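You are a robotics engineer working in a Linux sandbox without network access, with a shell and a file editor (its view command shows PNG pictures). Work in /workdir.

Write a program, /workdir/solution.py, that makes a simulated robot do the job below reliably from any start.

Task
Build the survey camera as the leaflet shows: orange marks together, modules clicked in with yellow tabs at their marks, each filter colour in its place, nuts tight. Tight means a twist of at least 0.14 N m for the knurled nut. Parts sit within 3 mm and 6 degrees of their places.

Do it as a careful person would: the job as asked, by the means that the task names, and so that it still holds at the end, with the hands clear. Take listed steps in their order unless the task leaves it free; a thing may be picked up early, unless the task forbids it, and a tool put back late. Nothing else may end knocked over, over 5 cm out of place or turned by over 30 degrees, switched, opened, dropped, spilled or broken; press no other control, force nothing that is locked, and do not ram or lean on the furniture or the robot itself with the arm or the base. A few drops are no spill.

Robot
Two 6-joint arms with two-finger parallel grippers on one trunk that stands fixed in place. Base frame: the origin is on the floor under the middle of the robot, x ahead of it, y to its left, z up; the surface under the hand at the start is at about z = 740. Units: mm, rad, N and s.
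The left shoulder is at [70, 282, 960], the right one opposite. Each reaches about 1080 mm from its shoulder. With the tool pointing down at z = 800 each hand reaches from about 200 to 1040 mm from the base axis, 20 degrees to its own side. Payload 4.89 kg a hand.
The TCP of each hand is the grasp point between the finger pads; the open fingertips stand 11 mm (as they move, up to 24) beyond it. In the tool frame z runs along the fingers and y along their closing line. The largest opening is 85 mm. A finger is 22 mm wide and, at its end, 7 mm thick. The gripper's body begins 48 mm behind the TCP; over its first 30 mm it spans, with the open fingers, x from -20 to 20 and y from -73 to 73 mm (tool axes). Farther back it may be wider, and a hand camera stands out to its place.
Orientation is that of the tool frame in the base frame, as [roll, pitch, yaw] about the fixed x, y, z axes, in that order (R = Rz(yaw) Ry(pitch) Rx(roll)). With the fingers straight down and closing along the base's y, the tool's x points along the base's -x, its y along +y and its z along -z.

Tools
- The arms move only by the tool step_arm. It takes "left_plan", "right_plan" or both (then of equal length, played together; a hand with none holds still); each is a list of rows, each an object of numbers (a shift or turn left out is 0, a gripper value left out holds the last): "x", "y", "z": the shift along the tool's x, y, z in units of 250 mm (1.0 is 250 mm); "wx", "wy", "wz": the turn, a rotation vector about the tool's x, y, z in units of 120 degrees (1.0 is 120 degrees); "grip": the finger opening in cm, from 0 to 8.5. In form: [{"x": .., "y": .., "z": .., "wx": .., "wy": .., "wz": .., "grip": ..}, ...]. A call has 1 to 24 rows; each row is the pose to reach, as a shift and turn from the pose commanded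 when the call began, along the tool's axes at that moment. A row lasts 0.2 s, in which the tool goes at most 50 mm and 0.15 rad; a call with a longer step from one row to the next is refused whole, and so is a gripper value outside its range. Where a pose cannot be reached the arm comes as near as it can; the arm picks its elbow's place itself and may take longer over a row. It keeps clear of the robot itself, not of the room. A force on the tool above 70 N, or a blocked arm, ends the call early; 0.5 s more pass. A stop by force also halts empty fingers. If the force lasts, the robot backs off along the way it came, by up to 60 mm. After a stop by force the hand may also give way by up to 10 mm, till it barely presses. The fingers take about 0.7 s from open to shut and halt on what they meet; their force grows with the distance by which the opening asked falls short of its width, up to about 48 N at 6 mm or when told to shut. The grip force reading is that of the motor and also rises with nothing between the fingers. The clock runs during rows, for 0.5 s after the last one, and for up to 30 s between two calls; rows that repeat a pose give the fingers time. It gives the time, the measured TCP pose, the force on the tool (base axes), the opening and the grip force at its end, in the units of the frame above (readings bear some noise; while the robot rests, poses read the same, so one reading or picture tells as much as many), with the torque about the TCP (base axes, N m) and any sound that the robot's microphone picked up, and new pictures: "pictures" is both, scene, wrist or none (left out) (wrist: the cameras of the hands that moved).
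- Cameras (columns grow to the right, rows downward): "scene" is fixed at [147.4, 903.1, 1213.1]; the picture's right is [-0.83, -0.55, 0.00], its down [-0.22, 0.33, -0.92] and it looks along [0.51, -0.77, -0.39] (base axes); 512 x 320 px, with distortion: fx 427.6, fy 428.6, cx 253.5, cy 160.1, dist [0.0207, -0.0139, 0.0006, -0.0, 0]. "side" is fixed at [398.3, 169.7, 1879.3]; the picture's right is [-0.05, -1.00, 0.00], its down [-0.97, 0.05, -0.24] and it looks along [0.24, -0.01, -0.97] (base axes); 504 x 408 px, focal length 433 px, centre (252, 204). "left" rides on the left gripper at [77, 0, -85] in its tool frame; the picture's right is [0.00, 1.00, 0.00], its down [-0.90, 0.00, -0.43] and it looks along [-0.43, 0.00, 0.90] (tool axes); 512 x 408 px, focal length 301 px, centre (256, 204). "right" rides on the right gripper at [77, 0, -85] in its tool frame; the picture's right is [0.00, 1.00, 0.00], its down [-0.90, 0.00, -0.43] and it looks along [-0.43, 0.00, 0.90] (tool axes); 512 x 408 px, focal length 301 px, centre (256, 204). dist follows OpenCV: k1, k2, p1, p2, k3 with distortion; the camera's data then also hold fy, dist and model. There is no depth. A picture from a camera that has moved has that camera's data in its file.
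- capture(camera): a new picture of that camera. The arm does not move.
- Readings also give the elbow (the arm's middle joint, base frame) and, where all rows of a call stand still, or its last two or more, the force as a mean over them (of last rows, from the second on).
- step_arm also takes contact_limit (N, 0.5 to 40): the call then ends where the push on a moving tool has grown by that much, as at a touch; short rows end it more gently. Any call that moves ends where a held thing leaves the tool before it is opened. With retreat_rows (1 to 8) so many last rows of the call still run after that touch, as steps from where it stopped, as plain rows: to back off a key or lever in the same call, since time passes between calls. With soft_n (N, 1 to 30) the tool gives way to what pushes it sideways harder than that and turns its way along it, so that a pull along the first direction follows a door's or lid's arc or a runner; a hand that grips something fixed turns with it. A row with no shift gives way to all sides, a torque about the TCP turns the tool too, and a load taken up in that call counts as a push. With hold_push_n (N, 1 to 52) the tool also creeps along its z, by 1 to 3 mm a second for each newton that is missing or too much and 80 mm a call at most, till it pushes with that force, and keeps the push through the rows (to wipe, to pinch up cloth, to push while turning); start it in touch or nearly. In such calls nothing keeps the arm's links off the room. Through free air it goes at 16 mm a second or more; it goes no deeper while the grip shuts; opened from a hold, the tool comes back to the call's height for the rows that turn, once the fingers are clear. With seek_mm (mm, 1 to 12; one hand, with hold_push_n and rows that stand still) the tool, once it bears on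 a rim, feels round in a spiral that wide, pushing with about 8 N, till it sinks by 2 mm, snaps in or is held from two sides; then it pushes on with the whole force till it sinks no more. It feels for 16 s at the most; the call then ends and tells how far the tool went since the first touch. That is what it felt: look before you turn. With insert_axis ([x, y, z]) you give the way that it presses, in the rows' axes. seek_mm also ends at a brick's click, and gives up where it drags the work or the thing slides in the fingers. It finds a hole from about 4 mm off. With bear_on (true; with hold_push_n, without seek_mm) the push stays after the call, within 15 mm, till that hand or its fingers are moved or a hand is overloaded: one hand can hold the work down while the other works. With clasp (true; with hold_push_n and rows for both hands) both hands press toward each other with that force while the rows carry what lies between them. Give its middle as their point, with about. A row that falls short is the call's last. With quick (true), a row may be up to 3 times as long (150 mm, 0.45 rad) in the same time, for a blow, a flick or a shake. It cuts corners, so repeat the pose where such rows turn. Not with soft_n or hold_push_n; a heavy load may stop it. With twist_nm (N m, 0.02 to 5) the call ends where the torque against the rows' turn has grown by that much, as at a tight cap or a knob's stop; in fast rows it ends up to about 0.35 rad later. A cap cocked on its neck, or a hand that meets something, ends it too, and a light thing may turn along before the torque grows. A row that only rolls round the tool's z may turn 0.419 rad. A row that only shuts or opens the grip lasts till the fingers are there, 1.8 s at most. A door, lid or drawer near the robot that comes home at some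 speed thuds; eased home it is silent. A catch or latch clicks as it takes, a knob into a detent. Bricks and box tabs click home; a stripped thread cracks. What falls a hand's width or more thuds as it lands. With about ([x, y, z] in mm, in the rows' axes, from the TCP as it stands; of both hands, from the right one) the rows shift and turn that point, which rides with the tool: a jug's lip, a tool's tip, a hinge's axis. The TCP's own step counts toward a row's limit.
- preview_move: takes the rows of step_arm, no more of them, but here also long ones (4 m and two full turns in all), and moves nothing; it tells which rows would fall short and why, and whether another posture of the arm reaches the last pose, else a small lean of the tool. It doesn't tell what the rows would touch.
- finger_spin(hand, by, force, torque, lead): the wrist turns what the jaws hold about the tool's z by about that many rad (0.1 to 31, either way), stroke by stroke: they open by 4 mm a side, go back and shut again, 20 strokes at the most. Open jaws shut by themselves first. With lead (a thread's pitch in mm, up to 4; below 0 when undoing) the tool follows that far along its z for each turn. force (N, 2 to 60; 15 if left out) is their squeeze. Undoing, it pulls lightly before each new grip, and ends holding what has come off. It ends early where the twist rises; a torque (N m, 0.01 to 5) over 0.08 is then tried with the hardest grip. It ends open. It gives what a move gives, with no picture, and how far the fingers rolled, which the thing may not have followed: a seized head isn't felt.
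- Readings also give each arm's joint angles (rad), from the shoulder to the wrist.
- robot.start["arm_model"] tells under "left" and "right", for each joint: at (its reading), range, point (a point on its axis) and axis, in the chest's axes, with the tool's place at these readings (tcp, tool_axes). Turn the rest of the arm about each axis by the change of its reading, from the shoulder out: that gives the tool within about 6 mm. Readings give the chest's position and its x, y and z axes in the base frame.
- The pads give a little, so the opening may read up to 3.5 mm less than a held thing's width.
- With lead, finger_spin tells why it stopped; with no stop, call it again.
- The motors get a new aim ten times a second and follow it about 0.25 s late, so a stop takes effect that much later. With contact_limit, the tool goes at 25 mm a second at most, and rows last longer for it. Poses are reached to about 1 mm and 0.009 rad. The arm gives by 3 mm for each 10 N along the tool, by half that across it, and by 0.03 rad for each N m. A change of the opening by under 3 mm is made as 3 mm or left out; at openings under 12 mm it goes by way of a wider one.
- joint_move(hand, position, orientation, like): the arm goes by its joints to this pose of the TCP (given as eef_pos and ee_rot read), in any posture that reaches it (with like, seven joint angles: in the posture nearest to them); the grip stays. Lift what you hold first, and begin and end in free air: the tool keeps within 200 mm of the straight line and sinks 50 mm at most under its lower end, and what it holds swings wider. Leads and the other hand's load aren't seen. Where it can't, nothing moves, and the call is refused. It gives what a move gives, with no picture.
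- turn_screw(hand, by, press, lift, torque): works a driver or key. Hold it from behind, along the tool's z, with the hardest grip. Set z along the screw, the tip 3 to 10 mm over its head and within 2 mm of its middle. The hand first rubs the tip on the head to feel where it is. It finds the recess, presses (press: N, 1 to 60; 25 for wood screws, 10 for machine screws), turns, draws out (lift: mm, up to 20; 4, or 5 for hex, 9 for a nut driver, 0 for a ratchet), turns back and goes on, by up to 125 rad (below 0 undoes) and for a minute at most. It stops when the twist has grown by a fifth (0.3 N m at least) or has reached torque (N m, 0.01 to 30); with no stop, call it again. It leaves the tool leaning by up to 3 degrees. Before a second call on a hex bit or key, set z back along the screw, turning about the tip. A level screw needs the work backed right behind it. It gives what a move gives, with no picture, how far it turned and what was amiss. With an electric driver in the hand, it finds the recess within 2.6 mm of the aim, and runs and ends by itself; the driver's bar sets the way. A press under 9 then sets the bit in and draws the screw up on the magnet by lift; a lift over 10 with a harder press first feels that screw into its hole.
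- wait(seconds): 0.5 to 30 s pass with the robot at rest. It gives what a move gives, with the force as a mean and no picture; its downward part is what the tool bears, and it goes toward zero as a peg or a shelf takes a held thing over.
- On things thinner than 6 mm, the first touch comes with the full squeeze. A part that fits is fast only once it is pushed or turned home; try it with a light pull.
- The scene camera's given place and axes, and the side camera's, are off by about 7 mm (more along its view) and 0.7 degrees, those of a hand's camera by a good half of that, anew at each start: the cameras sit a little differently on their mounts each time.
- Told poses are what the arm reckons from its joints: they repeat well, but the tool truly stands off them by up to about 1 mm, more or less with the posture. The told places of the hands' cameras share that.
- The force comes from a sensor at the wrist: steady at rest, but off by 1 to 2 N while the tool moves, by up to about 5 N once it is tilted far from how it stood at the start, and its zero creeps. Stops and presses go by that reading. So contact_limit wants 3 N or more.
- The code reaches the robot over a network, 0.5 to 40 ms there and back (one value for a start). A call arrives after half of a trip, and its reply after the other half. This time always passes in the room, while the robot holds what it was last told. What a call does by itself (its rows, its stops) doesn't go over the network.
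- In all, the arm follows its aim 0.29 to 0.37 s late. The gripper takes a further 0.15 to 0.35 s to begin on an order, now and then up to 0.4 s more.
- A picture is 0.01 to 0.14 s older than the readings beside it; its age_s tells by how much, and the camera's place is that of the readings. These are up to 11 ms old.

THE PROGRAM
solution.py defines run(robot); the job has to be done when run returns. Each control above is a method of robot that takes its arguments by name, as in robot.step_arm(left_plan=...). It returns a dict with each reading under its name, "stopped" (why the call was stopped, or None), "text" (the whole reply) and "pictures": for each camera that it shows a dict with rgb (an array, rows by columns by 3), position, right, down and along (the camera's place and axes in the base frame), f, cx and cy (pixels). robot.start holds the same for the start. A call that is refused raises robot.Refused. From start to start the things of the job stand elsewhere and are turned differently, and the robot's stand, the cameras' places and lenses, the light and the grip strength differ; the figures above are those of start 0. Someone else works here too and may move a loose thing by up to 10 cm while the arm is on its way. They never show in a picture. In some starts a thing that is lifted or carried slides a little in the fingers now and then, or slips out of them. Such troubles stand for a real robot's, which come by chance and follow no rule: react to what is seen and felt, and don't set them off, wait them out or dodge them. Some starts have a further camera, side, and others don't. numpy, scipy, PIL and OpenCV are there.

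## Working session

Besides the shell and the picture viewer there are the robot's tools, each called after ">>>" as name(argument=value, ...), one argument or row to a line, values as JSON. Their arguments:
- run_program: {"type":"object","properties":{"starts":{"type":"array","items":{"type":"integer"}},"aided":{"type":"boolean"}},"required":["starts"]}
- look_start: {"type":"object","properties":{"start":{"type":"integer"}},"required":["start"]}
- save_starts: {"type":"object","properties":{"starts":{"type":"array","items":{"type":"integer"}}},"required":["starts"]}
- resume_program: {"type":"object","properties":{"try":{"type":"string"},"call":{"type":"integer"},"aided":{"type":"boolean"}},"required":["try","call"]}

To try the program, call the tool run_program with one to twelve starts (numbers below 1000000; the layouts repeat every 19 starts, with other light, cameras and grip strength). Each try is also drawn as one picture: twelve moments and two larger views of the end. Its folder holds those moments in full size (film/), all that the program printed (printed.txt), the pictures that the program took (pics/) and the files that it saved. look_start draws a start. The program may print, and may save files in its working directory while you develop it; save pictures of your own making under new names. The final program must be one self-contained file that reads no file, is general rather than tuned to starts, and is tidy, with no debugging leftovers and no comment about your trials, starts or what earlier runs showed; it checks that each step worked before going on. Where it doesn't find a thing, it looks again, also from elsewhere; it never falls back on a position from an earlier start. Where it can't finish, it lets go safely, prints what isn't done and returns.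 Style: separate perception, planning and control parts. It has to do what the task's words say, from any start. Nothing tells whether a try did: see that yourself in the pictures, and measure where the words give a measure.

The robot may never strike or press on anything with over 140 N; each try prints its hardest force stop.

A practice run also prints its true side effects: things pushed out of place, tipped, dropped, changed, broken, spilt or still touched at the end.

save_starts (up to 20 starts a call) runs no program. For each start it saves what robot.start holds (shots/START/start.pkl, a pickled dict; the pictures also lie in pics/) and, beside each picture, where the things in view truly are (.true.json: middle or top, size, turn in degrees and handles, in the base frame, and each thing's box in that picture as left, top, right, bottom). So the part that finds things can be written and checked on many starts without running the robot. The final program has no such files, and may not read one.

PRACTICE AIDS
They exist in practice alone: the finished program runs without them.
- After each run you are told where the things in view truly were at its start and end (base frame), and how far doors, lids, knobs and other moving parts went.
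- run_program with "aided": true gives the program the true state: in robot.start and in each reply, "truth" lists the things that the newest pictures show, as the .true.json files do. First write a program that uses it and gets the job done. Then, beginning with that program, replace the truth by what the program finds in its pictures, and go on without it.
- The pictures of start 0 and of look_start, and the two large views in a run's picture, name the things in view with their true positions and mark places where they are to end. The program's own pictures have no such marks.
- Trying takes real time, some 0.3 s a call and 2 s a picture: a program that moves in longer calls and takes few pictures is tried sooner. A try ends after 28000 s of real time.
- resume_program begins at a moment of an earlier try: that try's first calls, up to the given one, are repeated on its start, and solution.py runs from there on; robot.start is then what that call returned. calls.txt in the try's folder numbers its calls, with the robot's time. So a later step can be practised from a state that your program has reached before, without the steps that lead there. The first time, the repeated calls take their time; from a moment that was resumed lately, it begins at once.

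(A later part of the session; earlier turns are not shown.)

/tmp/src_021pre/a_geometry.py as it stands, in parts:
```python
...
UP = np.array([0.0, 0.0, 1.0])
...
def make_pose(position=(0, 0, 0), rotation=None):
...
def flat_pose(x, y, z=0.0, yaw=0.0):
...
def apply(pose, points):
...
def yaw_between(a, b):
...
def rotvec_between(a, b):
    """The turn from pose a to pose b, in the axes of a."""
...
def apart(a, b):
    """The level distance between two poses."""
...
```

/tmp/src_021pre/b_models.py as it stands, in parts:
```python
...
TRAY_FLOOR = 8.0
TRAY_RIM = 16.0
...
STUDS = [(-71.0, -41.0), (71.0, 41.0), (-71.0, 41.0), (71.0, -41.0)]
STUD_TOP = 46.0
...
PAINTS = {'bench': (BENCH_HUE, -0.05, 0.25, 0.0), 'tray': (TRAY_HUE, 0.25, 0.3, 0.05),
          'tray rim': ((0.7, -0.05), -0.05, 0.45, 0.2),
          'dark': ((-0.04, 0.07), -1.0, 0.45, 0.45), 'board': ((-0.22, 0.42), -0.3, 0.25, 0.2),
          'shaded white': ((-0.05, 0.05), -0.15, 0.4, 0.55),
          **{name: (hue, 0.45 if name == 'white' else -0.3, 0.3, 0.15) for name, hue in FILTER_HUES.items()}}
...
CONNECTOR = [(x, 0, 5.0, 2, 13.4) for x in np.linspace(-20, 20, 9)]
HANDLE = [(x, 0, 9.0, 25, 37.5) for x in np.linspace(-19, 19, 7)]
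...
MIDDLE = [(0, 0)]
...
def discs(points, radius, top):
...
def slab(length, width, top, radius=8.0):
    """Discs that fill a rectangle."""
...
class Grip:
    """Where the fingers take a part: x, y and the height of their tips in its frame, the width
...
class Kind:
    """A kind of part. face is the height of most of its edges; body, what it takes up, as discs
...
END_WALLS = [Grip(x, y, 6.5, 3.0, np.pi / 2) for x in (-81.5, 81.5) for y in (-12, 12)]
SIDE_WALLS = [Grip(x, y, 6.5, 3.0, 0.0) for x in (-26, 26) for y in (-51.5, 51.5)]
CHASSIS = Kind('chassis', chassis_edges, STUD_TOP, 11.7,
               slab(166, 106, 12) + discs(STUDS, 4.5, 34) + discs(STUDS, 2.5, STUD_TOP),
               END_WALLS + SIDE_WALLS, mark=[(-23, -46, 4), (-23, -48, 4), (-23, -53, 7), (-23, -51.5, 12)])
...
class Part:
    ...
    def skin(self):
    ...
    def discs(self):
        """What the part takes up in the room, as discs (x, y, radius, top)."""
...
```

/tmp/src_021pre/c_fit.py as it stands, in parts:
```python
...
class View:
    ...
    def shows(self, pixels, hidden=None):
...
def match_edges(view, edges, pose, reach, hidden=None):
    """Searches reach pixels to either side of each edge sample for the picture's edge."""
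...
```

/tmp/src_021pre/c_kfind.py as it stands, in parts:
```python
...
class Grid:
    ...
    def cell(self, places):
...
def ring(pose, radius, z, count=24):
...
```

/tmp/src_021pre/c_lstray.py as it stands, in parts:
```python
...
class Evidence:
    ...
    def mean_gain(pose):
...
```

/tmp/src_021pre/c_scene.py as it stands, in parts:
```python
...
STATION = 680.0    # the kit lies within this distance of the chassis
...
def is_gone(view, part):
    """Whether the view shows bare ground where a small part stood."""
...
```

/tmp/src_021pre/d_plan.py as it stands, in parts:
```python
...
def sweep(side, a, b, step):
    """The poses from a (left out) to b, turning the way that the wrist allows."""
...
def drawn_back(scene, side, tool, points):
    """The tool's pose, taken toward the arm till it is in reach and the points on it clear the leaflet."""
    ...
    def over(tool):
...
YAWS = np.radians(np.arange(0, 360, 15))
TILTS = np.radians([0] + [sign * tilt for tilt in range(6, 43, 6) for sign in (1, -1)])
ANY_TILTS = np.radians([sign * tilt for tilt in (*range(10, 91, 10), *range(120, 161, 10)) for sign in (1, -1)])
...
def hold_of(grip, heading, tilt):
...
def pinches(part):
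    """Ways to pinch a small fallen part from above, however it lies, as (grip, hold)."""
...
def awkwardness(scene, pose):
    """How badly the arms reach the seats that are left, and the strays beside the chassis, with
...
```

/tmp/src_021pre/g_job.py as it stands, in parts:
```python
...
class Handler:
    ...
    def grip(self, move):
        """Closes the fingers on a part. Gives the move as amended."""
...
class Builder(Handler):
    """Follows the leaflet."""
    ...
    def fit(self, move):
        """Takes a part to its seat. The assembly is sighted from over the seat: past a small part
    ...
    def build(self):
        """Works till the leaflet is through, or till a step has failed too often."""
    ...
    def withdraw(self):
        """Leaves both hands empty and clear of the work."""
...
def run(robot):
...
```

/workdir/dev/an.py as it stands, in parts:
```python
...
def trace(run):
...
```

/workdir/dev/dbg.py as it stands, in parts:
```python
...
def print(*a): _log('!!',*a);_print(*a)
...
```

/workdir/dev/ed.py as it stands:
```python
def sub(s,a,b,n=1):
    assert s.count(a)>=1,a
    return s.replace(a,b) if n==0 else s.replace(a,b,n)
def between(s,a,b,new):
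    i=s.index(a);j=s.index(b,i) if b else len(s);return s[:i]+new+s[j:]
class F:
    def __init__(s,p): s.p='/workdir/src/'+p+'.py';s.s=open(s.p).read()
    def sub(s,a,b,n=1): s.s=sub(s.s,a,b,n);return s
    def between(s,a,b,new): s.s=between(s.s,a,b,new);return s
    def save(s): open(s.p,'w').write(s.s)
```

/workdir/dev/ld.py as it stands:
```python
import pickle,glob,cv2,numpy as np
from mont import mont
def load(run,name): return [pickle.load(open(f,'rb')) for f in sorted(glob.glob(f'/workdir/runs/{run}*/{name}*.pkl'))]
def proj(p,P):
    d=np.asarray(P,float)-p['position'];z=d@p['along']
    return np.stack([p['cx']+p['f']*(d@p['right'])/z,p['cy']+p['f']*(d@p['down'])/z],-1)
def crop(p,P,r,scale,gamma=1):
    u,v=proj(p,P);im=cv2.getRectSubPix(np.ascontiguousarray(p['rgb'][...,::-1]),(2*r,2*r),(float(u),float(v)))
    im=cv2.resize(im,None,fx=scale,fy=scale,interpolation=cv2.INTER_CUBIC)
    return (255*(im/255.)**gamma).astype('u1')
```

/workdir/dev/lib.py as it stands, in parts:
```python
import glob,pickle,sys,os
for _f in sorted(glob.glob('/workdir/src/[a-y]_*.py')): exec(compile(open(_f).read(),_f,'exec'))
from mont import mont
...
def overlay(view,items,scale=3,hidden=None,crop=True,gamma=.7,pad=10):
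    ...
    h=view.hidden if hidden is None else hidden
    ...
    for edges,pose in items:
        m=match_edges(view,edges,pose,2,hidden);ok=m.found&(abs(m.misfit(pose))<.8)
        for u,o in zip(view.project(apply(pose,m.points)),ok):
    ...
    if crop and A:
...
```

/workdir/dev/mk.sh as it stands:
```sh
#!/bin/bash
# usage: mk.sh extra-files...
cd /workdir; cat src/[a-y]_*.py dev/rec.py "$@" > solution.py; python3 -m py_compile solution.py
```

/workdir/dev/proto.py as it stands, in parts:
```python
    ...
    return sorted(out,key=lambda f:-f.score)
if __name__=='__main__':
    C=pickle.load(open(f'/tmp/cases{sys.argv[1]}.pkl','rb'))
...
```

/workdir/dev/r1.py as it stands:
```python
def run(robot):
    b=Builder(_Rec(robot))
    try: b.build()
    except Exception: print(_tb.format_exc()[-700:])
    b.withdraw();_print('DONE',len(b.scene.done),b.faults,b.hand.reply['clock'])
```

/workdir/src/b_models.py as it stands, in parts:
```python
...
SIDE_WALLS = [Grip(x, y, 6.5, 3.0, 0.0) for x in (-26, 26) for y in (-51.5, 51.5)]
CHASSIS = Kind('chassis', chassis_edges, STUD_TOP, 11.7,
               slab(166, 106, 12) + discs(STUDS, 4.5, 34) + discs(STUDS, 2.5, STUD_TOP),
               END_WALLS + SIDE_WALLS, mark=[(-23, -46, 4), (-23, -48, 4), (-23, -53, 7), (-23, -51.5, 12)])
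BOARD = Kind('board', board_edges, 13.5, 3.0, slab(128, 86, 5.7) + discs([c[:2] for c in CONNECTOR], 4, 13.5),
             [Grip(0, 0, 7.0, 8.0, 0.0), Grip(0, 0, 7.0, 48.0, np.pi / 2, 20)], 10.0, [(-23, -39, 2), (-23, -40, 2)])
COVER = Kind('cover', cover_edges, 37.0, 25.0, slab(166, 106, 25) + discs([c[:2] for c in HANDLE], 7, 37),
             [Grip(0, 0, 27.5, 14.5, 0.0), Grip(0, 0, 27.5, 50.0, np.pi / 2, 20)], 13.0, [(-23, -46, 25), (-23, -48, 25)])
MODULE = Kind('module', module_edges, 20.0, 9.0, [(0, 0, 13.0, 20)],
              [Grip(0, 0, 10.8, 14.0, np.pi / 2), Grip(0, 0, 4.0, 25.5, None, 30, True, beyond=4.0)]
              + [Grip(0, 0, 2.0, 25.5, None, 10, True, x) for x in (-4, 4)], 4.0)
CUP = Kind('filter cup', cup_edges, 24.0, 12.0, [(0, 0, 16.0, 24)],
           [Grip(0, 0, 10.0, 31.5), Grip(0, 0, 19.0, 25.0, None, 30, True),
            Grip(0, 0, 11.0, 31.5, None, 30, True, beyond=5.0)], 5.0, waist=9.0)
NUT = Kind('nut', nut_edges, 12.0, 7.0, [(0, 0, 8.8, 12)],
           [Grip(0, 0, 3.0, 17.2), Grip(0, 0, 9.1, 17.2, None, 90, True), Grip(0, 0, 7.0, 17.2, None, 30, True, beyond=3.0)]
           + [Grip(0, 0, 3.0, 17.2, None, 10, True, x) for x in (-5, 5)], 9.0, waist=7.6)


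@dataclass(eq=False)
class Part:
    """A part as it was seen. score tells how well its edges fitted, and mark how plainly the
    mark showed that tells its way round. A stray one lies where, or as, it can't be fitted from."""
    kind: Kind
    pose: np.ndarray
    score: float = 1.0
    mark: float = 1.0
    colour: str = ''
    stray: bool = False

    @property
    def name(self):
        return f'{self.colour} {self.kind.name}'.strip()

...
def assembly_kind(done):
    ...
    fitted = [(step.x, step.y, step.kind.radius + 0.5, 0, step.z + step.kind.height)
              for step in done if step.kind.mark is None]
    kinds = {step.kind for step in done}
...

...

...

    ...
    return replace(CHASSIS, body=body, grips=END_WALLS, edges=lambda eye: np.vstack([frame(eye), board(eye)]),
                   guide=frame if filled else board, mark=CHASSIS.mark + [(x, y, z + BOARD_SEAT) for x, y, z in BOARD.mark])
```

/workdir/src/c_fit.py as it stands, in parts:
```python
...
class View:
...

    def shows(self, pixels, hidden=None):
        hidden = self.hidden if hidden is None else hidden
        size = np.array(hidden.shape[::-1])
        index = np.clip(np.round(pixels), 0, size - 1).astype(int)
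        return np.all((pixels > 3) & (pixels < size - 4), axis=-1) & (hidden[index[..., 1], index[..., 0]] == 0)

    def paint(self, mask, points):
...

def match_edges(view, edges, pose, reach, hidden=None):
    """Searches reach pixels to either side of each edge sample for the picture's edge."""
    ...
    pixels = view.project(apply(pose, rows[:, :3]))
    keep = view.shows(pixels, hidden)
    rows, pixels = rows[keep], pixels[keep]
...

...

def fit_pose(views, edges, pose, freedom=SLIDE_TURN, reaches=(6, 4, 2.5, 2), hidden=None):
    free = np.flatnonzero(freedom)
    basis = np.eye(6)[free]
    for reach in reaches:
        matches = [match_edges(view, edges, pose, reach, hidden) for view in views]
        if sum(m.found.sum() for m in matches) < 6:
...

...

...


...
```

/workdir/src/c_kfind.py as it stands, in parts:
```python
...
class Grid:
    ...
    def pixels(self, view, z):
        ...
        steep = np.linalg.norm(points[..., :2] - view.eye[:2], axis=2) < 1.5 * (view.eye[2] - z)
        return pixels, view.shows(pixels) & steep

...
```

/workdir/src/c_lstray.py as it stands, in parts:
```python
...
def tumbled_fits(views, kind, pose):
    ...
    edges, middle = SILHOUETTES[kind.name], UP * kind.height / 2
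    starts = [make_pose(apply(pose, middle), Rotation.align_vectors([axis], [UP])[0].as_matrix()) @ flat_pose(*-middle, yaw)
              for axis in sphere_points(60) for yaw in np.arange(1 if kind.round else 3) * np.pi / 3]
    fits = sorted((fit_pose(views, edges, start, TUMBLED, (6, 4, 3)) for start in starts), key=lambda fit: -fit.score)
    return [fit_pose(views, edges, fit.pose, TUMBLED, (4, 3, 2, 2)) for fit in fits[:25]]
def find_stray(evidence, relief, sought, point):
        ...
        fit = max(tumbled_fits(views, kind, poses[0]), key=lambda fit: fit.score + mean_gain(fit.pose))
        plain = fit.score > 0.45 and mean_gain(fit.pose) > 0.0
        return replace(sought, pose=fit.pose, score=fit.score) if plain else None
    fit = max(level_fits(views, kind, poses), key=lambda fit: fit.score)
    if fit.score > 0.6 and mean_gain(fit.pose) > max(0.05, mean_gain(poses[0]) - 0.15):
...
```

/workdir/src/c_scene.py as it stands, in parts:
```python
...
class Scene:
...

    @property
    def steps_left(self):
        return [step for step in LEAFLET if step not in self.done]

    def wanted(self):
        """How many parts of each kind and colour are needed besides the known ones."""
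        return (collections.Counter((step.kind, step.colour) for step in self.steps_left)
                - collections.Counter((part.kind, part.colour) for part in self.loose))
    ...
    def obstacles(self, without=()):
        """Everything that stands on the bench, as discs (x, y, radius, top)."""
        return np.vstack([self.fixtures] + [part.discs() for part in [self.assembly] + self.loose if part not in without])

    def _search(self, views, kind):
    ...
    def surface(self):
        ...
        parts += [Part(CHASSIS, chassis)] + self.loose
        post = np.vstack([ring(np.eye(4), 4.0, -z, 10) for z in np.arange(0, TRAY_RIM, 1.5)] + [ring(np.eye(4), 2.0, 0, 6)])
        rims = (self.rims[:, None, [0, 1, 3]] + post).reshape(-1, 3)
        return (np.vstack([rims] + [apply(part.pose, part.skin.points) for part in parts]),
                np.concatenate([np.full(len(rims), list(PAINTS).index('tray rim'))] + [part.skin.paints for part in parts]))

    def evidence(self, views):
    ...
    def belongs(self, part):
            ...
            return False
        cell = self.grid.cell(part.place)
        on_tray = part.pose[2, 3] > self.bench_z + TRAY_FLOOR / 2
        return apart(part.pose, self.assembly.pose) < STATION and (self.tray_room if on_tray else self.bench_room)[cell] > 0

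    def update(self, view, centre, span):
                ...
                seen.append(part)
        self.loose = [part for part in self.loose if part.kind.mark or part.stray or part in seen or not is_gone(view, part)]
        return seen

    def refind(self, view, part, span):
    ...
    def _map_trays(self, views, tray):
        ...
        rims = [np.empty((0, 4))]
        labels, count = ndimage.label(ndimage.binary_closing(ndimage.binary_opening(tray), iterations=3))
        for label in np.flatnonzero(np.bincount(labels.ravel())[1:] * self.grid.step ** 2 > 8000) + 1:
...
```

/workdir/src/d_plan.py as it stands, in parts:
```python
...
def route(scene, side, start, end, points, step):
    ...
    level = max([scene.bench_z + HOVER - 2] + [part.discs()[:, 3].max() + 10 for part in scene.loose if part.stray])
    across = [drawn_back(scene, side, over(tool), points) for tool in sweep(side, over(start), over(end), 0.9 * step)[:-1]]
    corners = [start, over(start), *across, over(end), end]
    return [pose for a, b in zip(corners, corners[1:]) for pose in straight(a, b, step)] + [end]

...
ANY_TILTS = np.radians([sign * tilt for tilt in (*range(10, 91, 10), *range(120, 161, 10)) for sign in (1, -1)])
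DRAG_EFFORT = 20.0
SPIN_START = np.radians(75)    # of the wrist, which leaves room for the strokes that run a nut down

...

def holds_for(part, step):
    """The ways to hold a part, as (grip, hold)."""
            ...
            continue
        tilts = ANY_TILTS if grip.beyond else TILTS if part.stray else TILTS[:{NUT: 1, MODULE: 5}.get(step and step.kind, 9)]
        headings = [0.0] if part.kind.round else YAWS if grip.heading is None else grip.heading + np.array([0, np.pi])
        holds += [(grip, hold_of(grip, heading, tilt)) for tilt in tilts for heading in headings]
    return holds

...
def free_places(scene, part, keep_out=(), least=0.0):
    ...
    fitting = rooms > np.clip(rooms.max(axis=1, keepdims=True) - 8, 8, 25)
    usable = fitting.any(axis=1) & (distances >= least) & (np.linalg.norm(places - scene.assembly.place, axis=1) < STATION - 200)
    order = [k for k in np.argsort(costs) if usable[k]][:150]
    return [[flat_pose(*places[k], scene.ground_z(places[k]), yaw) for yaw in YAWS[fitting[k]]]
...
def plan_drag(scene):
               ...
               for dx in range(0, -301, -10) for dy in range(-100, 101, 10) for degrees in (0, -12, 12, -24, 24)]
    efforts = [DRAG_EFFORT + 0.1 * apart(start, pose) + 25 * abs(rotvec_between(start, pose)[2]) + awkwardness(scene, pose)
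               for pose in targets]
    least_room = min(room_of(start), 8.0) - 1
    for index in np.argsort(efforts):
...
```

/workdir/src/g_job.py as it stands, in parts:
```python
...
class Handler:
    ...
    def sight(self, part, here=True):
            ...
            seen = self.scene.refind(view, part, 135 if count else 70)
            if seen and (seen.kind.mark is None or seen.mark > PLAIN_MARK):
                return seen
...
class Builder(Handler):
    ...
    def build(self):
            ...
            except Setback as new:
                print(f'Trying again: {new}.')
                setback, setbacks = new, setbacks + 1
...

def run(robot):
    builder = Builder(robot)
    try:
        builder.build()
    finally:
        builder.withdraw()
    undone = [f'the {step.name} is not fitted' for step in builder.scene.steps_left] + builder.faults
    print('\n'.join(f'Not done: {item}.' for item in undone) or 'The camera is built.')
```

```bash
cd /workdir/dev; python3 - <<'E'
from ed import *
import re
# --- the long / small distinction gets its own name
for p in ('b_models','c_kfind','c_lstray','c_scene','d_plan','g_job'):
    f=F(p)
    f.s=f.s.replace('step.kind.mark is None','not step.kind.long').replace('seen.kind.mark is None','not seen.kind.long')
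    f.s=re.sub(r'(?<!np.array\()\bkind\.mark\b','kind.long',f.s);f.save()

f=F('b_models')
f.sub('''    @property
    def round(self):''','''    @property
    def long(self):
        """Chassis, board and cover are the long parts; the others are small."""
        return self.mark is not None

    @property
    def round(self):''')
f.between('CHASSIS = Kind(','\n\n@dataclass(eq=False)\nclass Part','''CHASSIS = Kind(
    'chassis', chassis_edges, height=STUD_TOP, face=11.7,
    body=slab(166, 106, 12) + discs(STUDS, 4.5, 34) + discs(STUDS, 2.5, STUD_TOP),
    grips=END_WALLS + SIDE_WALLS,
    mark=[(-23, -46, 4), (-23, -48, 4), (-23, -53, 7), (-23, -51.5, 12)])
BOARD = Kind(
    'board', board_edges, height=13.5, face=3.0, entry=10.0,
    body=slab(128, 86, 5.7) + discs([cylinder[:2] for cylinder in CONNECTOR], 4, 13.5),
    grips=[Grip(0, 0, 7.0, 8.0, 0.0), Grip(0, 0, 7.0, 48.0, np.pi / 2, drawback=20)],
    mark=[(-23, -39, 2), (-23, -40, 2)])
COVER = Kind(
    'cover', cover_edges, height=37.0, face=25.0, entry=13.0,
    body=slab(166, 106, 25) + discs([cylinder[:2] for cylinder in HANDLE], 7, 37),
    grips=[Grip(0, 0, 27.5, 14.5, 0.0), Grip(0, 0, 27.5, 50.0, np.pi / 2, drawback=20)],
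    mark=[(-23, -46, 25), (-23, -48, 25)])
MODULE = Kind(
    'module', module_edges, height=20.0, face=9.0, entry=4.0, body=discs(MIDDLE, 13.0, 20),
    grips=[Grip(0, 0, 10.8, 14.0, np.pi / 2),
           Grip(0, 0, 4.0, 25.5, drawback=30, makeshift=True, beyond=4.0),
           *(Grip(0, 0, 2.0, 25.5, drawback=10, makeshift=True, aside=x) for x in (-4, 4))])
CUP = Kind(
    'filter cup', cup_edges, height=24.0, face=12.0, entry=5.0, waist=9.0, body=discs(MIDDLE, 16.0, 24),
    grips=[Grip(0, 0, 10.0, 31.5),
           Grip(0, 0, 19.0, 25.0, drawback=30, makeshift=True),
           Grip(0, 0, 11.0, 31.5, drawback=30, makeshift=True, beyond=5.0)])
NUT = Kind(
    'nut', nut_edges, height=12.0, face=7.0, entry=9.0, waist=7.6, body=discs(MIDDLE, 8.8, 12),
    grips=[Grip(0, 0, 3.0, 17.2),
           Grip(0, 0, 9.1, 17.2, drawback=90, makeshift=True),
           Grip(0, 0, 7.0, 17.2, drawback=30, makeshift=True, beyond=3.0),
           *(Grip(0, 0, 3.0, 17.2, drawback=10, makeshift=True, aside=x) for x in (-5, 5))])
''')
f.sub('''                   guide=frame if filled else board, mark=CHASSIS.mark''','''                   guide=frame if filled else board,
                   mark=CHASSIS.mark''')
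f.save()

f=F('c_fit')
f.sub('''    def shows(self, pixels, hidden=None):
        hidden = self.hidden if hidden is None else hidden
        size = np.array(hidden.shape[::-1])
        index = np.clip(np.round(pixels), 0, size - 1).astype(int)
        return np.all((pixels > 3) & (pixels < size - 4), axis=-1) & (hidden[index[..., 1], index[..., 0]] == 0)
''','''    def shows(self, pixels):
        """Whether these pixels lie in the picture, clear of the fingers and of what they hold."""
        size = np.array(self.hidden.shape[::-1])
        index = np.clip(np.round(pixels), 0, size - 1).astype(int)
        return np.all((pixels > 3) & (pixels < size - 4), axis=-1) & (self.hidden[index[..., 1], index[..., 0]] == 0)
''').sub('def match_edges(view, edges, pose, reach, hidden=None):','def match_edges(view, edges, pose, reach):').sub('view.shows(pixels, hidden)','view.shows(pixels)')
f.sub('''reaches=(6, 4, 2.5, 2), hidden=None):
''','''reaches=(6, 4, 2.5, 2)):
    """Moves a pose till the edges agree with the views, searching ever more narrowly."""
''').sub('match_edges(view, edges, pose, reach, hidden)','match_edges(view, edges, pose, reach)').save()

f=F('c_lstray')
f.sub('''    starts = [make_pose(apply(pose, middle), Rotation.align_vectors([axis], [UP])[0].as_matrix()) @ flat_pose(*-middle, yaw)
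              for axis in sphere_points(60) for yaw in np.arange(1 if kind.round else 3) * np.pi / 3]
''','''    leans = [Rotation.align_vectors([axis], [UP])[0].as_matrix() for axis in sphere_points(60)]
    starts = [make_pose(apply(pose, middle), lean) @ flat_pose(*-middle, yaw)
              for lean in leans for yaw in np.arange(1 if kind.round else 3) * np.pi / 3]
''').save()

f=F('c_scene')
f.sub('''        return np.vstack([self.fixtures] + [part.discs() for part in [self.assembly] + self.loose if part not in without])
''','''        parts = [part for part in [self.assembly] + self.loose if part not in without]
        return np.vstack([self.fixtures] + [part.discs() for part in parts])
''')
f.sub('''        post = np.vstack([ring(np.eye(4), 4.0, -z, 10) for z in np.arange(0, TRAY_RIM, 1.5)] + [ring(np.eye(4), 2.0, 0, 6)])
        rims = (self.rims[:, None, [0, 1, 3]] + post).reshape(-1, 3)
        return (np.vstack([rims] + [apply(part.pose, part.skin.points) for part in parts]),
                np.concatenate([np.full(len(rims), list(PAINTS).index('tray rim'))] + [part.skin.paints for part in parts]))
''','''        post = [ring(np.eye(4), 4.0, -z, 10) for z in np.arange(0, TRAY_RIM, 1.5)] + [ring(np.eye(4), 2.0, 0, 6)]
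        rims = (self.rims[:, None, [0, 1, 3]] + np.vstack(post)).reshape(-1, 3)
        rim_paints = np.full(len(rims), list(PAINTS).index('tray rim'))
        return (np.vstack([rims] + [apply(part.pose, part.skin.points) for part in parts]),
                np.concatenate([rim_paints] + [part.skin.paints for part in parts]))
''')
f.sub('''        cell = self.grid.cell(part.place)
        on_tray = part.pose[2, 3] > self.bench_z + TRAY_FLOOR / 2
        return apart(part.pose, self.assembly.pose) < STATION and (self.tray_room if on_tray else self.bench_room)[cell] > 0
''','''        room = self.tray_room if part.pose[2, 3] > self.bench_z + TRAY_FLOOR / 2 else self.bench_room
        return apart(part.pose, self.assembly.pose) < STATION and room[self.grid.cell(part.place)] > 0
''')
f.sub('''        self.loose = [part for part in self.loose if part.kind.long or part.stray or part in seen or not is_gone(view, part)]
''','''        self.loose = [part for part in self.loose
                      if part.kind.long or part.stray or part in seen or not is_gone(view, part)]
''')
f.sub('labels, count = ndimage.label(ndimage.binary_closing(ndimage.binary_opening(tray), iterations=3))','labels = ndimage.label(ndimage.binary_closing(ndimage.binary_opening(tray), iterations=3))[0]')
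f.save()

f=F('d_plan')
f.sub('''    across = [drawn_back(scene, side, over(tool), points) for tool in sweep(side, over(start), over(end), 0.9 * step)[:-1]]
''','''    across = [drawn_back(scene, side, over(tool), points)
              for tool in sweep(side, over(start), over(end), 0.9 * step)[:-1]]
''')
f.sub('''        tilts = ANY_TILTS if grip.beyond else TILTS if part.stray else TILTS[:{NUT: 1, MODULE: 5}.get(step and step.kind, 9)]
        headings = [0.0] if part.kind.round else YAWS if grip.heading is None else grip.heading + np.array([0, np.pi])
        holds += [(grip, hold_of(grip, heading, tilt)) for tilt in tilts for heading in headings]
''','''        tilts = ANY_TILTS if grip.beyond else TILTS[np.abs(TILTS) < np.radians(most_tilt)]
        headings = [0.0] if part.kind.round else YAWS if grip.heading is None else grip.heading + np.array([0, np.pi])
        holds += [(grip, hold_of(grip, heading, tilt)) for tilt in tilts for heading in headings]
''').sub('''    holds = list(pinches(part)) if part.stray and not part.kind.long else []
''','''    holds = list(pinches(part)) if part.stray and not part.kind.long else []
    most_tilt = 45 if part.stray else FITTING_TILTS.get(step and step.kind, 25)
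''').sub('''DRAG_EFFORT = 20.0
''','''FITTING_TILTS = {NUT: 1, MODULE: 13}    # degrees by which the tool may lean on them as they go in
DRAG_EFFORT = 20.0
''')
f.sub('''    usable = fitting.any(axis=1) & (distances >= least) & (np.linalg.norm(places - scene.assembly.place, axis=1) < STATION - 200)
''','''    handy = np.linalg.norm(places - scene.assembly.place, axis=1) < STATION - 200
    usable = fitting.any(axis=1) & (distances >= least) & handy
''')
f.sub('''    efforts = [DRAG_EFFORT + 0.1 * apart(start, pose) + 25 * abs(rotvec_between(start, pose)[2]) + awkwardness(scene, pose)
               for pose in targets]
''','''    efforts = [DRAG_EFFORT + 0.1 * apart(start, pose) + 25 * abs(yaw_between(start, pose)) + awkwardness(scene, pose)
               for pose in targets]
''')
f.save()

f=F('g_job')
f.between('def run(robot):',None,'''def run(robot):
    builder = Builder(robot)
    try:
        builder.build()
    except Exception as error:
        builder.faults.append(f'the work broke off with {error!r}')
    builder.withdraw()
    undone = [f'the {step.name} is not fitted' for step in builder.scene.steps_left] + builder.faults
    print('\\n'.join(f'Not done: {item}.' for item in undone) or 'The camera is built.')
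''').save()
f=open('lib.py').read().replace("m=match_edges(view,edges,pose,2,hidden)","m=match_edges(view,edges,pose,2)");open('lib.py','w').write(f)
E
cd ..; awk 'length>120{print FILENAME":"FNR": "length": "$0}' src/*.py; cat > /tmp/cmp.py <<'E'
import glob,sys
def load(d):
    g={'__name__':'__main__'}
    for f in sorted(glob.glob(d+'/[a-y]_*.py')): exec(compile(open(f).read(),f,'exec'),g)
    return g
a,b=load('/tmp/src_021pre'),load('/workdir/src')
import numpy as np,dataclasses as D
for k in 'CHASSIS BOARD COVER MODULE CUP NUT'.split():
    for f in D.fields(a[k]):
        x,y=getattr(a[k],f.name),getattr(b[k],f.name)
        if not callable(x) and repr(x)!=repr(y): print(k,f.name,x,y)
    for stray in (False,True):
        for st in (None,1):
            r=[]
            for g in (a,b):
                part=g['Part'](g[k],np.eye(4),colour='red' if k=='CUP' else '',stray=stray)
                r.append(np.array([h for _,h in g['holds_for'](part,st and g['Step'](g[k],0,0,0))]))
            if r[0].shape!=r[1].shape or not np.allclose(*r): print('holds differ',k,stray,st,r[0].shape,r[1].shape)
print('compared')
E
python3 /tmp/cmp.py; cat /tmp/t24a.txt /tmp/t24b.txt | wc -l
```

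```text
compared
24
```

```bash
cd /workdir/dev; sed -n 52,72p ../runs/020_start64/trace.txt | sed -e 's/Trying again: //; s/filter cup/cup/g; s/  */ /g' | cut -c1-150; python3 calls.py 20_64 176 193 | cut -c1-190; python3 tru.py 20_64 module 170 215; python3 tru.py 20_64 chassis 100 215
```

```text
#169 t310 confirm 
#170 confirm -> [771.9 -36.23 740.8 167.54 0. ] s0.87
#170 t310 fit R module [795.92 97.12 740.8 137.86] -> module at (-46, -25) cost 44 tilt 0 w14.0 slants 0 0 gaps 27.0 27.0
#173 sight -> module [797.3 97.5 740.8 129.38] d1.4 s0.80 m0.14
#180 close_on -> grip -> gap 14.1
#183 sight -> chassis [772.63 -36.02 740.8 167.41] d0.8 s0.70 m0.52
#183 t333 insert seat z 750.8
#189 press -> (10.0,) {} z 754.6 F [-1.2, 0.3, 11.5] M [-0.02, 0.2, 0.0] gap 14.1 None
#190 press -> (4.0,) {} z 754.7 F [0.3, 0.7, 4.8] M [0.06, 0.09, 0.0] gap 14.1 None
#191 press -> (10.0,) {'seek_mm': 4} z 754.6 F [5.0, 0.7, 6.3] M [0.13, -0.06, -0.01] gap 14.1 None
#192 press -> (4.0,) {} z 754.7 F [5.4, 0.6, 4.2] M [0.19, -0.19, -0.02] gap 14.1 None
!! the module at (-46, -25) did not go in.
#200 sight -> chassis [770.97 -37.22 740.8 168.3 ] d2.1 s0.86 m0.50
#200 t375 fit L module [749.95 366.15 748.8 -35.56] -> module at (-46, -25) cost 65 tilt 0 w14.0 slants 0 0 gaps 27.0 27.0
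#203 sight -> module [749.81 366.26 748.8 -35.86] d0.2 s0.80 m0.33
#207 close_on -> grip -> gap 14.1
#210 sight -> chassis [769.89 -37.61 740.8 168.24] d1.1 s0.79 m0.65
#210 t397 insert seat z 750.8
#220 press -> (10.0,) {} z 755.0 F [-1.9, 1.8, 11.4] M [-0.05, 0.19, -0.02] gap 14.1 None
#221 press -> (4.0,) {} z 755.0 F [-0.8, 0.5, 4.2] M [-0.02, 0.06, 0.0] gap 14.1 None
#222 press -> (10.0,) {'seek_mm': 4} z 751.4 F [0.8, -0.1, 1.5] M [0.02, 0.05, 0.02] gap 14.1 snap stopped in row 3 (left hand): it sank and bears aga
176 r 2  [797.2, 97.0, 838.4] [-0.4, -0.6, -1.1] 27.4   {}
177 r 2  [796.8, 98.2, 838.4] [0.0, -0.8, -0.8] 27.4   {}
178 r 2  [798.0, 97.5, 837.5] [0.0, -0.6, -0.8] 27.4   {}
179 r 14 {'contact_limit': 6.0} [797.7, 97.3, 775.3] [0.5, 0.4, -0.3] 27.4   {'z': 62.0}
180 r 1  [797.7, 97.3, 775.3] [0.3, 0.3, -0.5] 14.1   {'grip': 0.0}
181 r 6  [797.5, 97.8, 838.0] [-0.1, 0.1, -2.2] 14.1   {'z': -62.0}
182 r 7  [822.2, -22.2, 847.4] [0.9, -0.2, -1.0] 14.1   {'x': 56.2, 'y': -108.3, 'z': -10.2, 'wz': -38.4}
183 capture
184 r 2  [822.9, -21.2, 846.4] [0.8, -0.5, -1.4] 14.1   {}
185 r 2  [824.0, -21.6, 847.1] [0.1, -0.2, -0.9] 14.1   {}
186 r 2  [823.1, -21.2, 847.2] [0.2, -0.5, -1.1] 14.1   {}
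187 r 12 {'contact_limit': 6.0} [823.0, -21.3, 792.3] [0.7, 0.1, -1.0] 14.1   {'z': 54.9}
188 r 7 {'contact_limit': 4.0} [822.8, -21.3, 789.2] [0.5, -0.5, 0.1] 14.1  right hand): the force on the tool changed by as much as  {'z': 12.0}
189 r 3 {'hold_push_n': 10.0} [823.2, -21.0, 789.1] [-1.2, 0.3, 11.5] 14.1   {}
190 r 3 {'hold_push_n': 4.0} [823.0, -21.4, 789.2] [0.3, 0.7, 4.8] 14.1   {}
191 r 3 {'hold_push_n': 10.0, 'seek_mm': 4} [822.3, -21.5, 789.1] [5.0, 0.7, 6.3] 14.1   {}
192 r 3 {'hold_push_n': 4.0} [822.1, -21.7, 789.2] [5.4, 0.6, 4.2] 14.1   {}
193 r 6  [820.7, -21.4, 847.7] [0.3, 0.0, -1.4] 14.1   {'z': -62.0}
187 [823, -22, 764] 0 167; 189 [823, -21, 761] 0 168; 191 [768, -61, 760] 0 169; 191 [723, -52, 760] 0 168; 195 [796, 97, 754] 0 130; 214 [819, -23, 766] 0 169; 
191 [774, -37, 763] 0 168; 193 [771, -37, 763] 0 168; 
```

```bash
cd /workdir/dev; cat > st.py <<'E'
import glob,re,collections,sys
C=collections.Counter();M=collections.Counter()
for pat in sys.argv[1:]:
  for d in sorted(glob.glob(f'/workdir/runs/{pat}_start*')):
    try: T=open(d+'/trace.txt').read()
    except OSError: continue
    for blk in re.split(r'\n(?=#\d+ t\d+ (?:fit|relocate|drag|turn_over|take_stock))',T):
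        m=re.match(r'#\d+ t\d+ fit . (?:\w+ )?(module|board|filter cup|cover|nut)',blk)
        if not m or ' insert ' not in blk: continue
        ok='confirm ->' in blk;C[m[1],'ok' if ok else 'FAIL','seek' if 'seek_mm' in blk else '']+=1
        if not ok: M[re.sub(r'at \(.*?\)|green |red |white |blue |yellow |purple ','',(re.findall(r'!! (.*)',blk) or ['?'])[0])[:70]]+=1
for k in sorted(C): print(k,C[k])
for k,v in M.most_common(): print(v,k)
E
python3 st.py 014 015 016 017 020; for r in 012 013 014 015 016 017; do echo $r $(ls -d ../runs/${r}_* | wc -l) $(grep -l DROP ../runs/${r}_*/trace.txt | wc -l) $(tail -qn1 ../runs/${r}_*/printed.txt | cut -c1-14 | tr '\n' '|'); done; cat /tmp/t24a.txt /tmp/t24b.txt | wc -l
```

```text
('board', 'FAIL', '') 6
('board', 'ok', '') 38
('board', 'ok', 'seek') 1
('cover', 'FAIL', '') 1
('cover', 'ok', '') 17
('cover', 'ok', 'seek') 2
('filter cup', 'FAIL', '') 5
('filter cup', 'ok', '') 143
('filter cup', 'ok', 'seek') 1
('module', 'FAIL', '') 30
('module', 'FAIL', 'seek') 8
('module', 'ok', '') 176
('module', 'ok', 'seek') 24
('nut', 'FAIL', '') 3
('nut', 'FAIL', 'seek') 2
('nut', 'ok', '') 51
('nut', 'ok', 'seek') 20
28 the module  met something on its way down
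5 the module  did not go in
3 Trying again: the module  did not go in.
2 Trying again: the nut  did not go in.
2 Trying again: the filter cup  did not go in.
2 Trying again: the nut  found nothing to stand on.
1 the filter cup  did not go in
1 the board  met something on its way down
1 the left arm stopped on its way: stopped in row 14 (left hand): the he
1 the right arm stopped on its way: stopped in row 11 (right hand): the 
1 Trying again: the left arm stopped on its way: stopped in row 7 (left 
1 Trying again: the nut slipped from the fingers.
1 Trying again: the left arm stopped on its way: stopped in row 17 (left
1 Trying again: the module  found nothing to stand on.
1 Trying again: the filter cup  does not show in its place.
1 Trying again: the filter cup  found nothing to stand on.
1 Trying again: the cover slipped from the fingers.
1 Trying again: the board slipped from the fingers.
1 Trying again: the module  met something on its way down.
012 4 0 DONE 1 162.9|DONE 13 720.1|DONE 1 265.0|DONE 4 348.2|
013 6 0 DONE 14 1379.3|DONE 14 1371.9|DONE 14 1589.0|DONE 2 695.9|DONE 12 855.9|DONE 0 480.8|
014 10 0 DONE 18 1455.5|DONE 18 1510.9|DONE 18 1421.0|DONE 18 1380.6|DONE 18 1545.3|DONE 17 1754.6|DONE 18 1232.8|DONE 18 1458.6|DONE 0 316.9|DONE 18 1540.8|
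015 1 0 17.2 [('camera|
016 8 8 DONE 3 [] 1031|DONE 1 [] 1671|DONE 3 [] 3433|DONE 3 [] 1692|DONE 6 [] 1016|DONE 6 [] 1564|DONE 5 [] 1042|DONE 1 [] 1754|
017 12 11 DONE 18 of 18 |DONE 7 of 7 []|DONE 18 of 18 |DONE 18 of 18 |DONE 6 of 7 []|DONE 7 of 13 [|DONE 6 of 7 []|DONE 17 of 18 |DONE 3 of 7 []|DONE 9 of 13 [|DONE 12 of 13 |
28grep: ../runs/012_*/trace.txt: No such file or directory
grep: ../runs/015_*/trace.txt: No such file or directory
```

```bash
cd /workdir/dev; python3 st.py 020; sleep 540; cat /tmp/t24a.txt /tmp/t24b.txt | wc -l; pgrep -f t24.py
```

```text
('board', 'FAIL', '') 1
('board', 'ok', '') 10
('cover', 'FAIL', '') 1
('cover', 'ok', '') 4
('cover', 'ok', 'seek') 2
('filter cup', 'FAIL', '') 1
('filter cup', 'ok', '') 53
('filter cup', 'ok', 'seek') 1
('module', 'FAIL', '') 1
('module', 'FAIL', 'seek') 1
('module', 'ok', '') 55
('module', 'ok', 'seek') 5
('nut', 'ok', '') 13
('nut', 'ok', 'seek') 8
1 Trying again: the cover slipped from the fingers.
1 Trying again: the board slipped from the fingers.
1 Trying again: the module  met something on its way down.
1 Trying again: the filter cup  did not go in.
1 Trying again: the module  did not go in.
120
8016
8018
```

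```bash
sleep 420; pgrep -f t24.py; cat /tmp/t24a.txt /tmp/t24b.txt | python3 -c "
import sys
R=[l.split() for l in sys.stdin];R=[r for r in R if len(r)>=6]
def true(r): return float(r[5])<15 and r[2].split('_')[-1] in r[6]
print(len(R))
print('true but rejected',[(r[0],r[1],r[2],r[3],r[4],r[5]) for r in R if true(r) and not(float(r[3])>.45 and float(r[4])>0)])
print('false, best',sorted([(round(float(r[3])+float(r[4]),2),r[0],r[1],r[2],r[3],r[4],r[5],r[6:]) for r in R if not true(r)])[-10:])
print('true accepted',len([r for r in R if true(r) and float(r[3])>.45 and float(r[4])>0]))
"
```

```text
172
true but rejected [('20_62', '603', 'nut', '0.39', '0.68', '4'), ('20_62', '603', 'nut', '0.42', '0.69', '2'), ('20_62', '742', 'nut', '0.37', '0.67', '7'), ('20_62', '781', 'nut', '0.42', '0.62', '7'), ('20_62', '781', 'nut', '0.4', '0.47', '10'), ('20_62', '781', 'nut', '0.36', '0.65', '2'), ('20_62', '829', 'nut', '0.42', '0.67', '7'), ('20_62', '829', 'nut', '0.44', '0.72', '5'), ('20_62', '877', 'nut', '0.42', '0.62', '8'), ('20_62', '877', 'nut', '0.39', '0.49', '8'), ('20_62', '1023', 'nut', '0.43', '0.74', '4'), ('20_62', '1151', 'nut', '0.44', '0.74', '3'), ('20_62', '1151', 'nut', '0.36', '0.63', '6'), ('20_62', '1151', 'nut', '0.41', '0.68', '7')]
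false, best [(1.45, '20_57', '747', 'nut', '0.91', '0.54', '103', ['sensor_module']), (1.53, '20_59', '739', 'nut', '0.8', '0.73', '20', ['knurled_nut']), (1.54, '20_61', '722', 'nut', '0.83', '0.71', '31', ['filter_cup']), (1.56, '20_57', '707', 'nut', '0.79', '0.77', '74', ['sensor_module']), (1.57, '20_61', '805', 'nut', '0.84', '0.73', '105', ['sensor_module']), (1.59, '20_57', '787', 'nut', '0.97', '0.62', '114', ['sensor_module']), (1.65, '20_59', '779', 'nut', '0.92', '0.73', '65', ['knurled_nut']), (1.65, '20_61', '764', 'nut', '0.86', '0.79', '73', ['sensor_module']), (1.7, '20_64', '452', 'nut', '0.93', '0.77', '48', ['sensor_module']), (1.73, '20_61', '847', 'nut', '0.96', '0.77', '82', ['sensor_module'])]
true accepted 71
```

```bash
cat /tmp/t24a.txt /tmp/t24b.txt | python3 -c "
import sys
R=[l.split() for l in sys.stdin];R=[r for r in R if len(r)>=6]
def true(r): return float(r[5])<15 and r[2].split('_')[-1] in r[6]
print('not true, low score',sorted([(round(float(r[3])+float(r[4]),2),r[0],r[1],r[2],r[3],r[4],r[5]) for r in R if not true(r) and float(r[3])<=.45])[-8:])
print('not true, accepted',[(r[0][3:],r[1],r[2][:3],r[3],r[4],r[5]) for r in R if not true(r) and float(r[3])>.45 and float(r[4])>0])
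"
```

```text
not true, low score [(0.38, '20_55', '1253', 'nut', '0.17', '0.21', '40'), (0.39, '20_55', '1355', 'nut', '0.23', '0.16', '41'), (0.43, '20_55', '1301', 'nut', '0.2', '0.23', '41'), (0.45, '20_55', '1253', 'nut', '0.19', '0.26', '46'), (0.62, '20_55', '1199', 'nut', '0.18', '0.44', '44'), (0.67, '20_55', '1199', 'nut', '0.22', '0.45', '40'), (0.81, '20_62', '877', 'nut', '0.28', '0.53', '17'), (0.9, '20_62', '1198', 'nut', '0.27', '0.63', '39')]
not true, accepted [('55', '1031', 'nut', '0.77', '0.56', '26'), ('57', '456', 'gre', '0.65', '0.36', '999'), ('57', '707', 'nut', '0.79', '0.77', '74'), ('57', '747', 'nut', '0.91', '0.54', '103'), ('57', '787', 'nut', '0.97', '0.62', '114'), ('59', '739', 'nut', '0.8', '0.73', '20'), ('59', '779', 'nut', '0.92', '0.73', '65'), ('61', '722', 'nut', '0.83', '0.71', '31'), ('61', '764', 'nut', '0.86', '0.79', '73'), ('61', '805', 'nut', '0.84', '0.73', '105'), ('61', '847', 'nut', '0.96', '0.77', '82'), ('63', '352', 'blu', '0.66', '0.57', '999'), ('64', '324', 'pur', '0.72', '0.51', '999'), ('64', '399', 'nut', '0.51', '0.74', '24'), ('64', '452', 'nut', '0.93', '0.77', '48')]
```

```bash
cd /workdir/dev; python3 - <<'E'
from ed import *
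F('c_lstray').sub('''        plain = fit.score > 0.45 and mean_gain(fit.pose) > 0.0
        return replace(sought, pose=fit.pose, score=fit.score) if plain else None
''','''        plain = mean_gain(fit.pose) > 0.0 and fit.score + 0.2 * mean_gain(fit.pose) > 0.45
        return replace(sought, pose=fit.pose, score=fit.score) if plain else None
''').save()
E
cd ..; dev/mk.sh dev/dbg.py dev/r1.py; cp -r src /tmp/src_021; cd dev; python3 t21.py | tail -1; df -h /workdir | tail -1
```

```text
should show 361 [0.2  0.27 0.33 0.43 0.51] err [0.7 2.  4.7 5.4]
/dev/vda        252G  8.9G   73G  11% /
```

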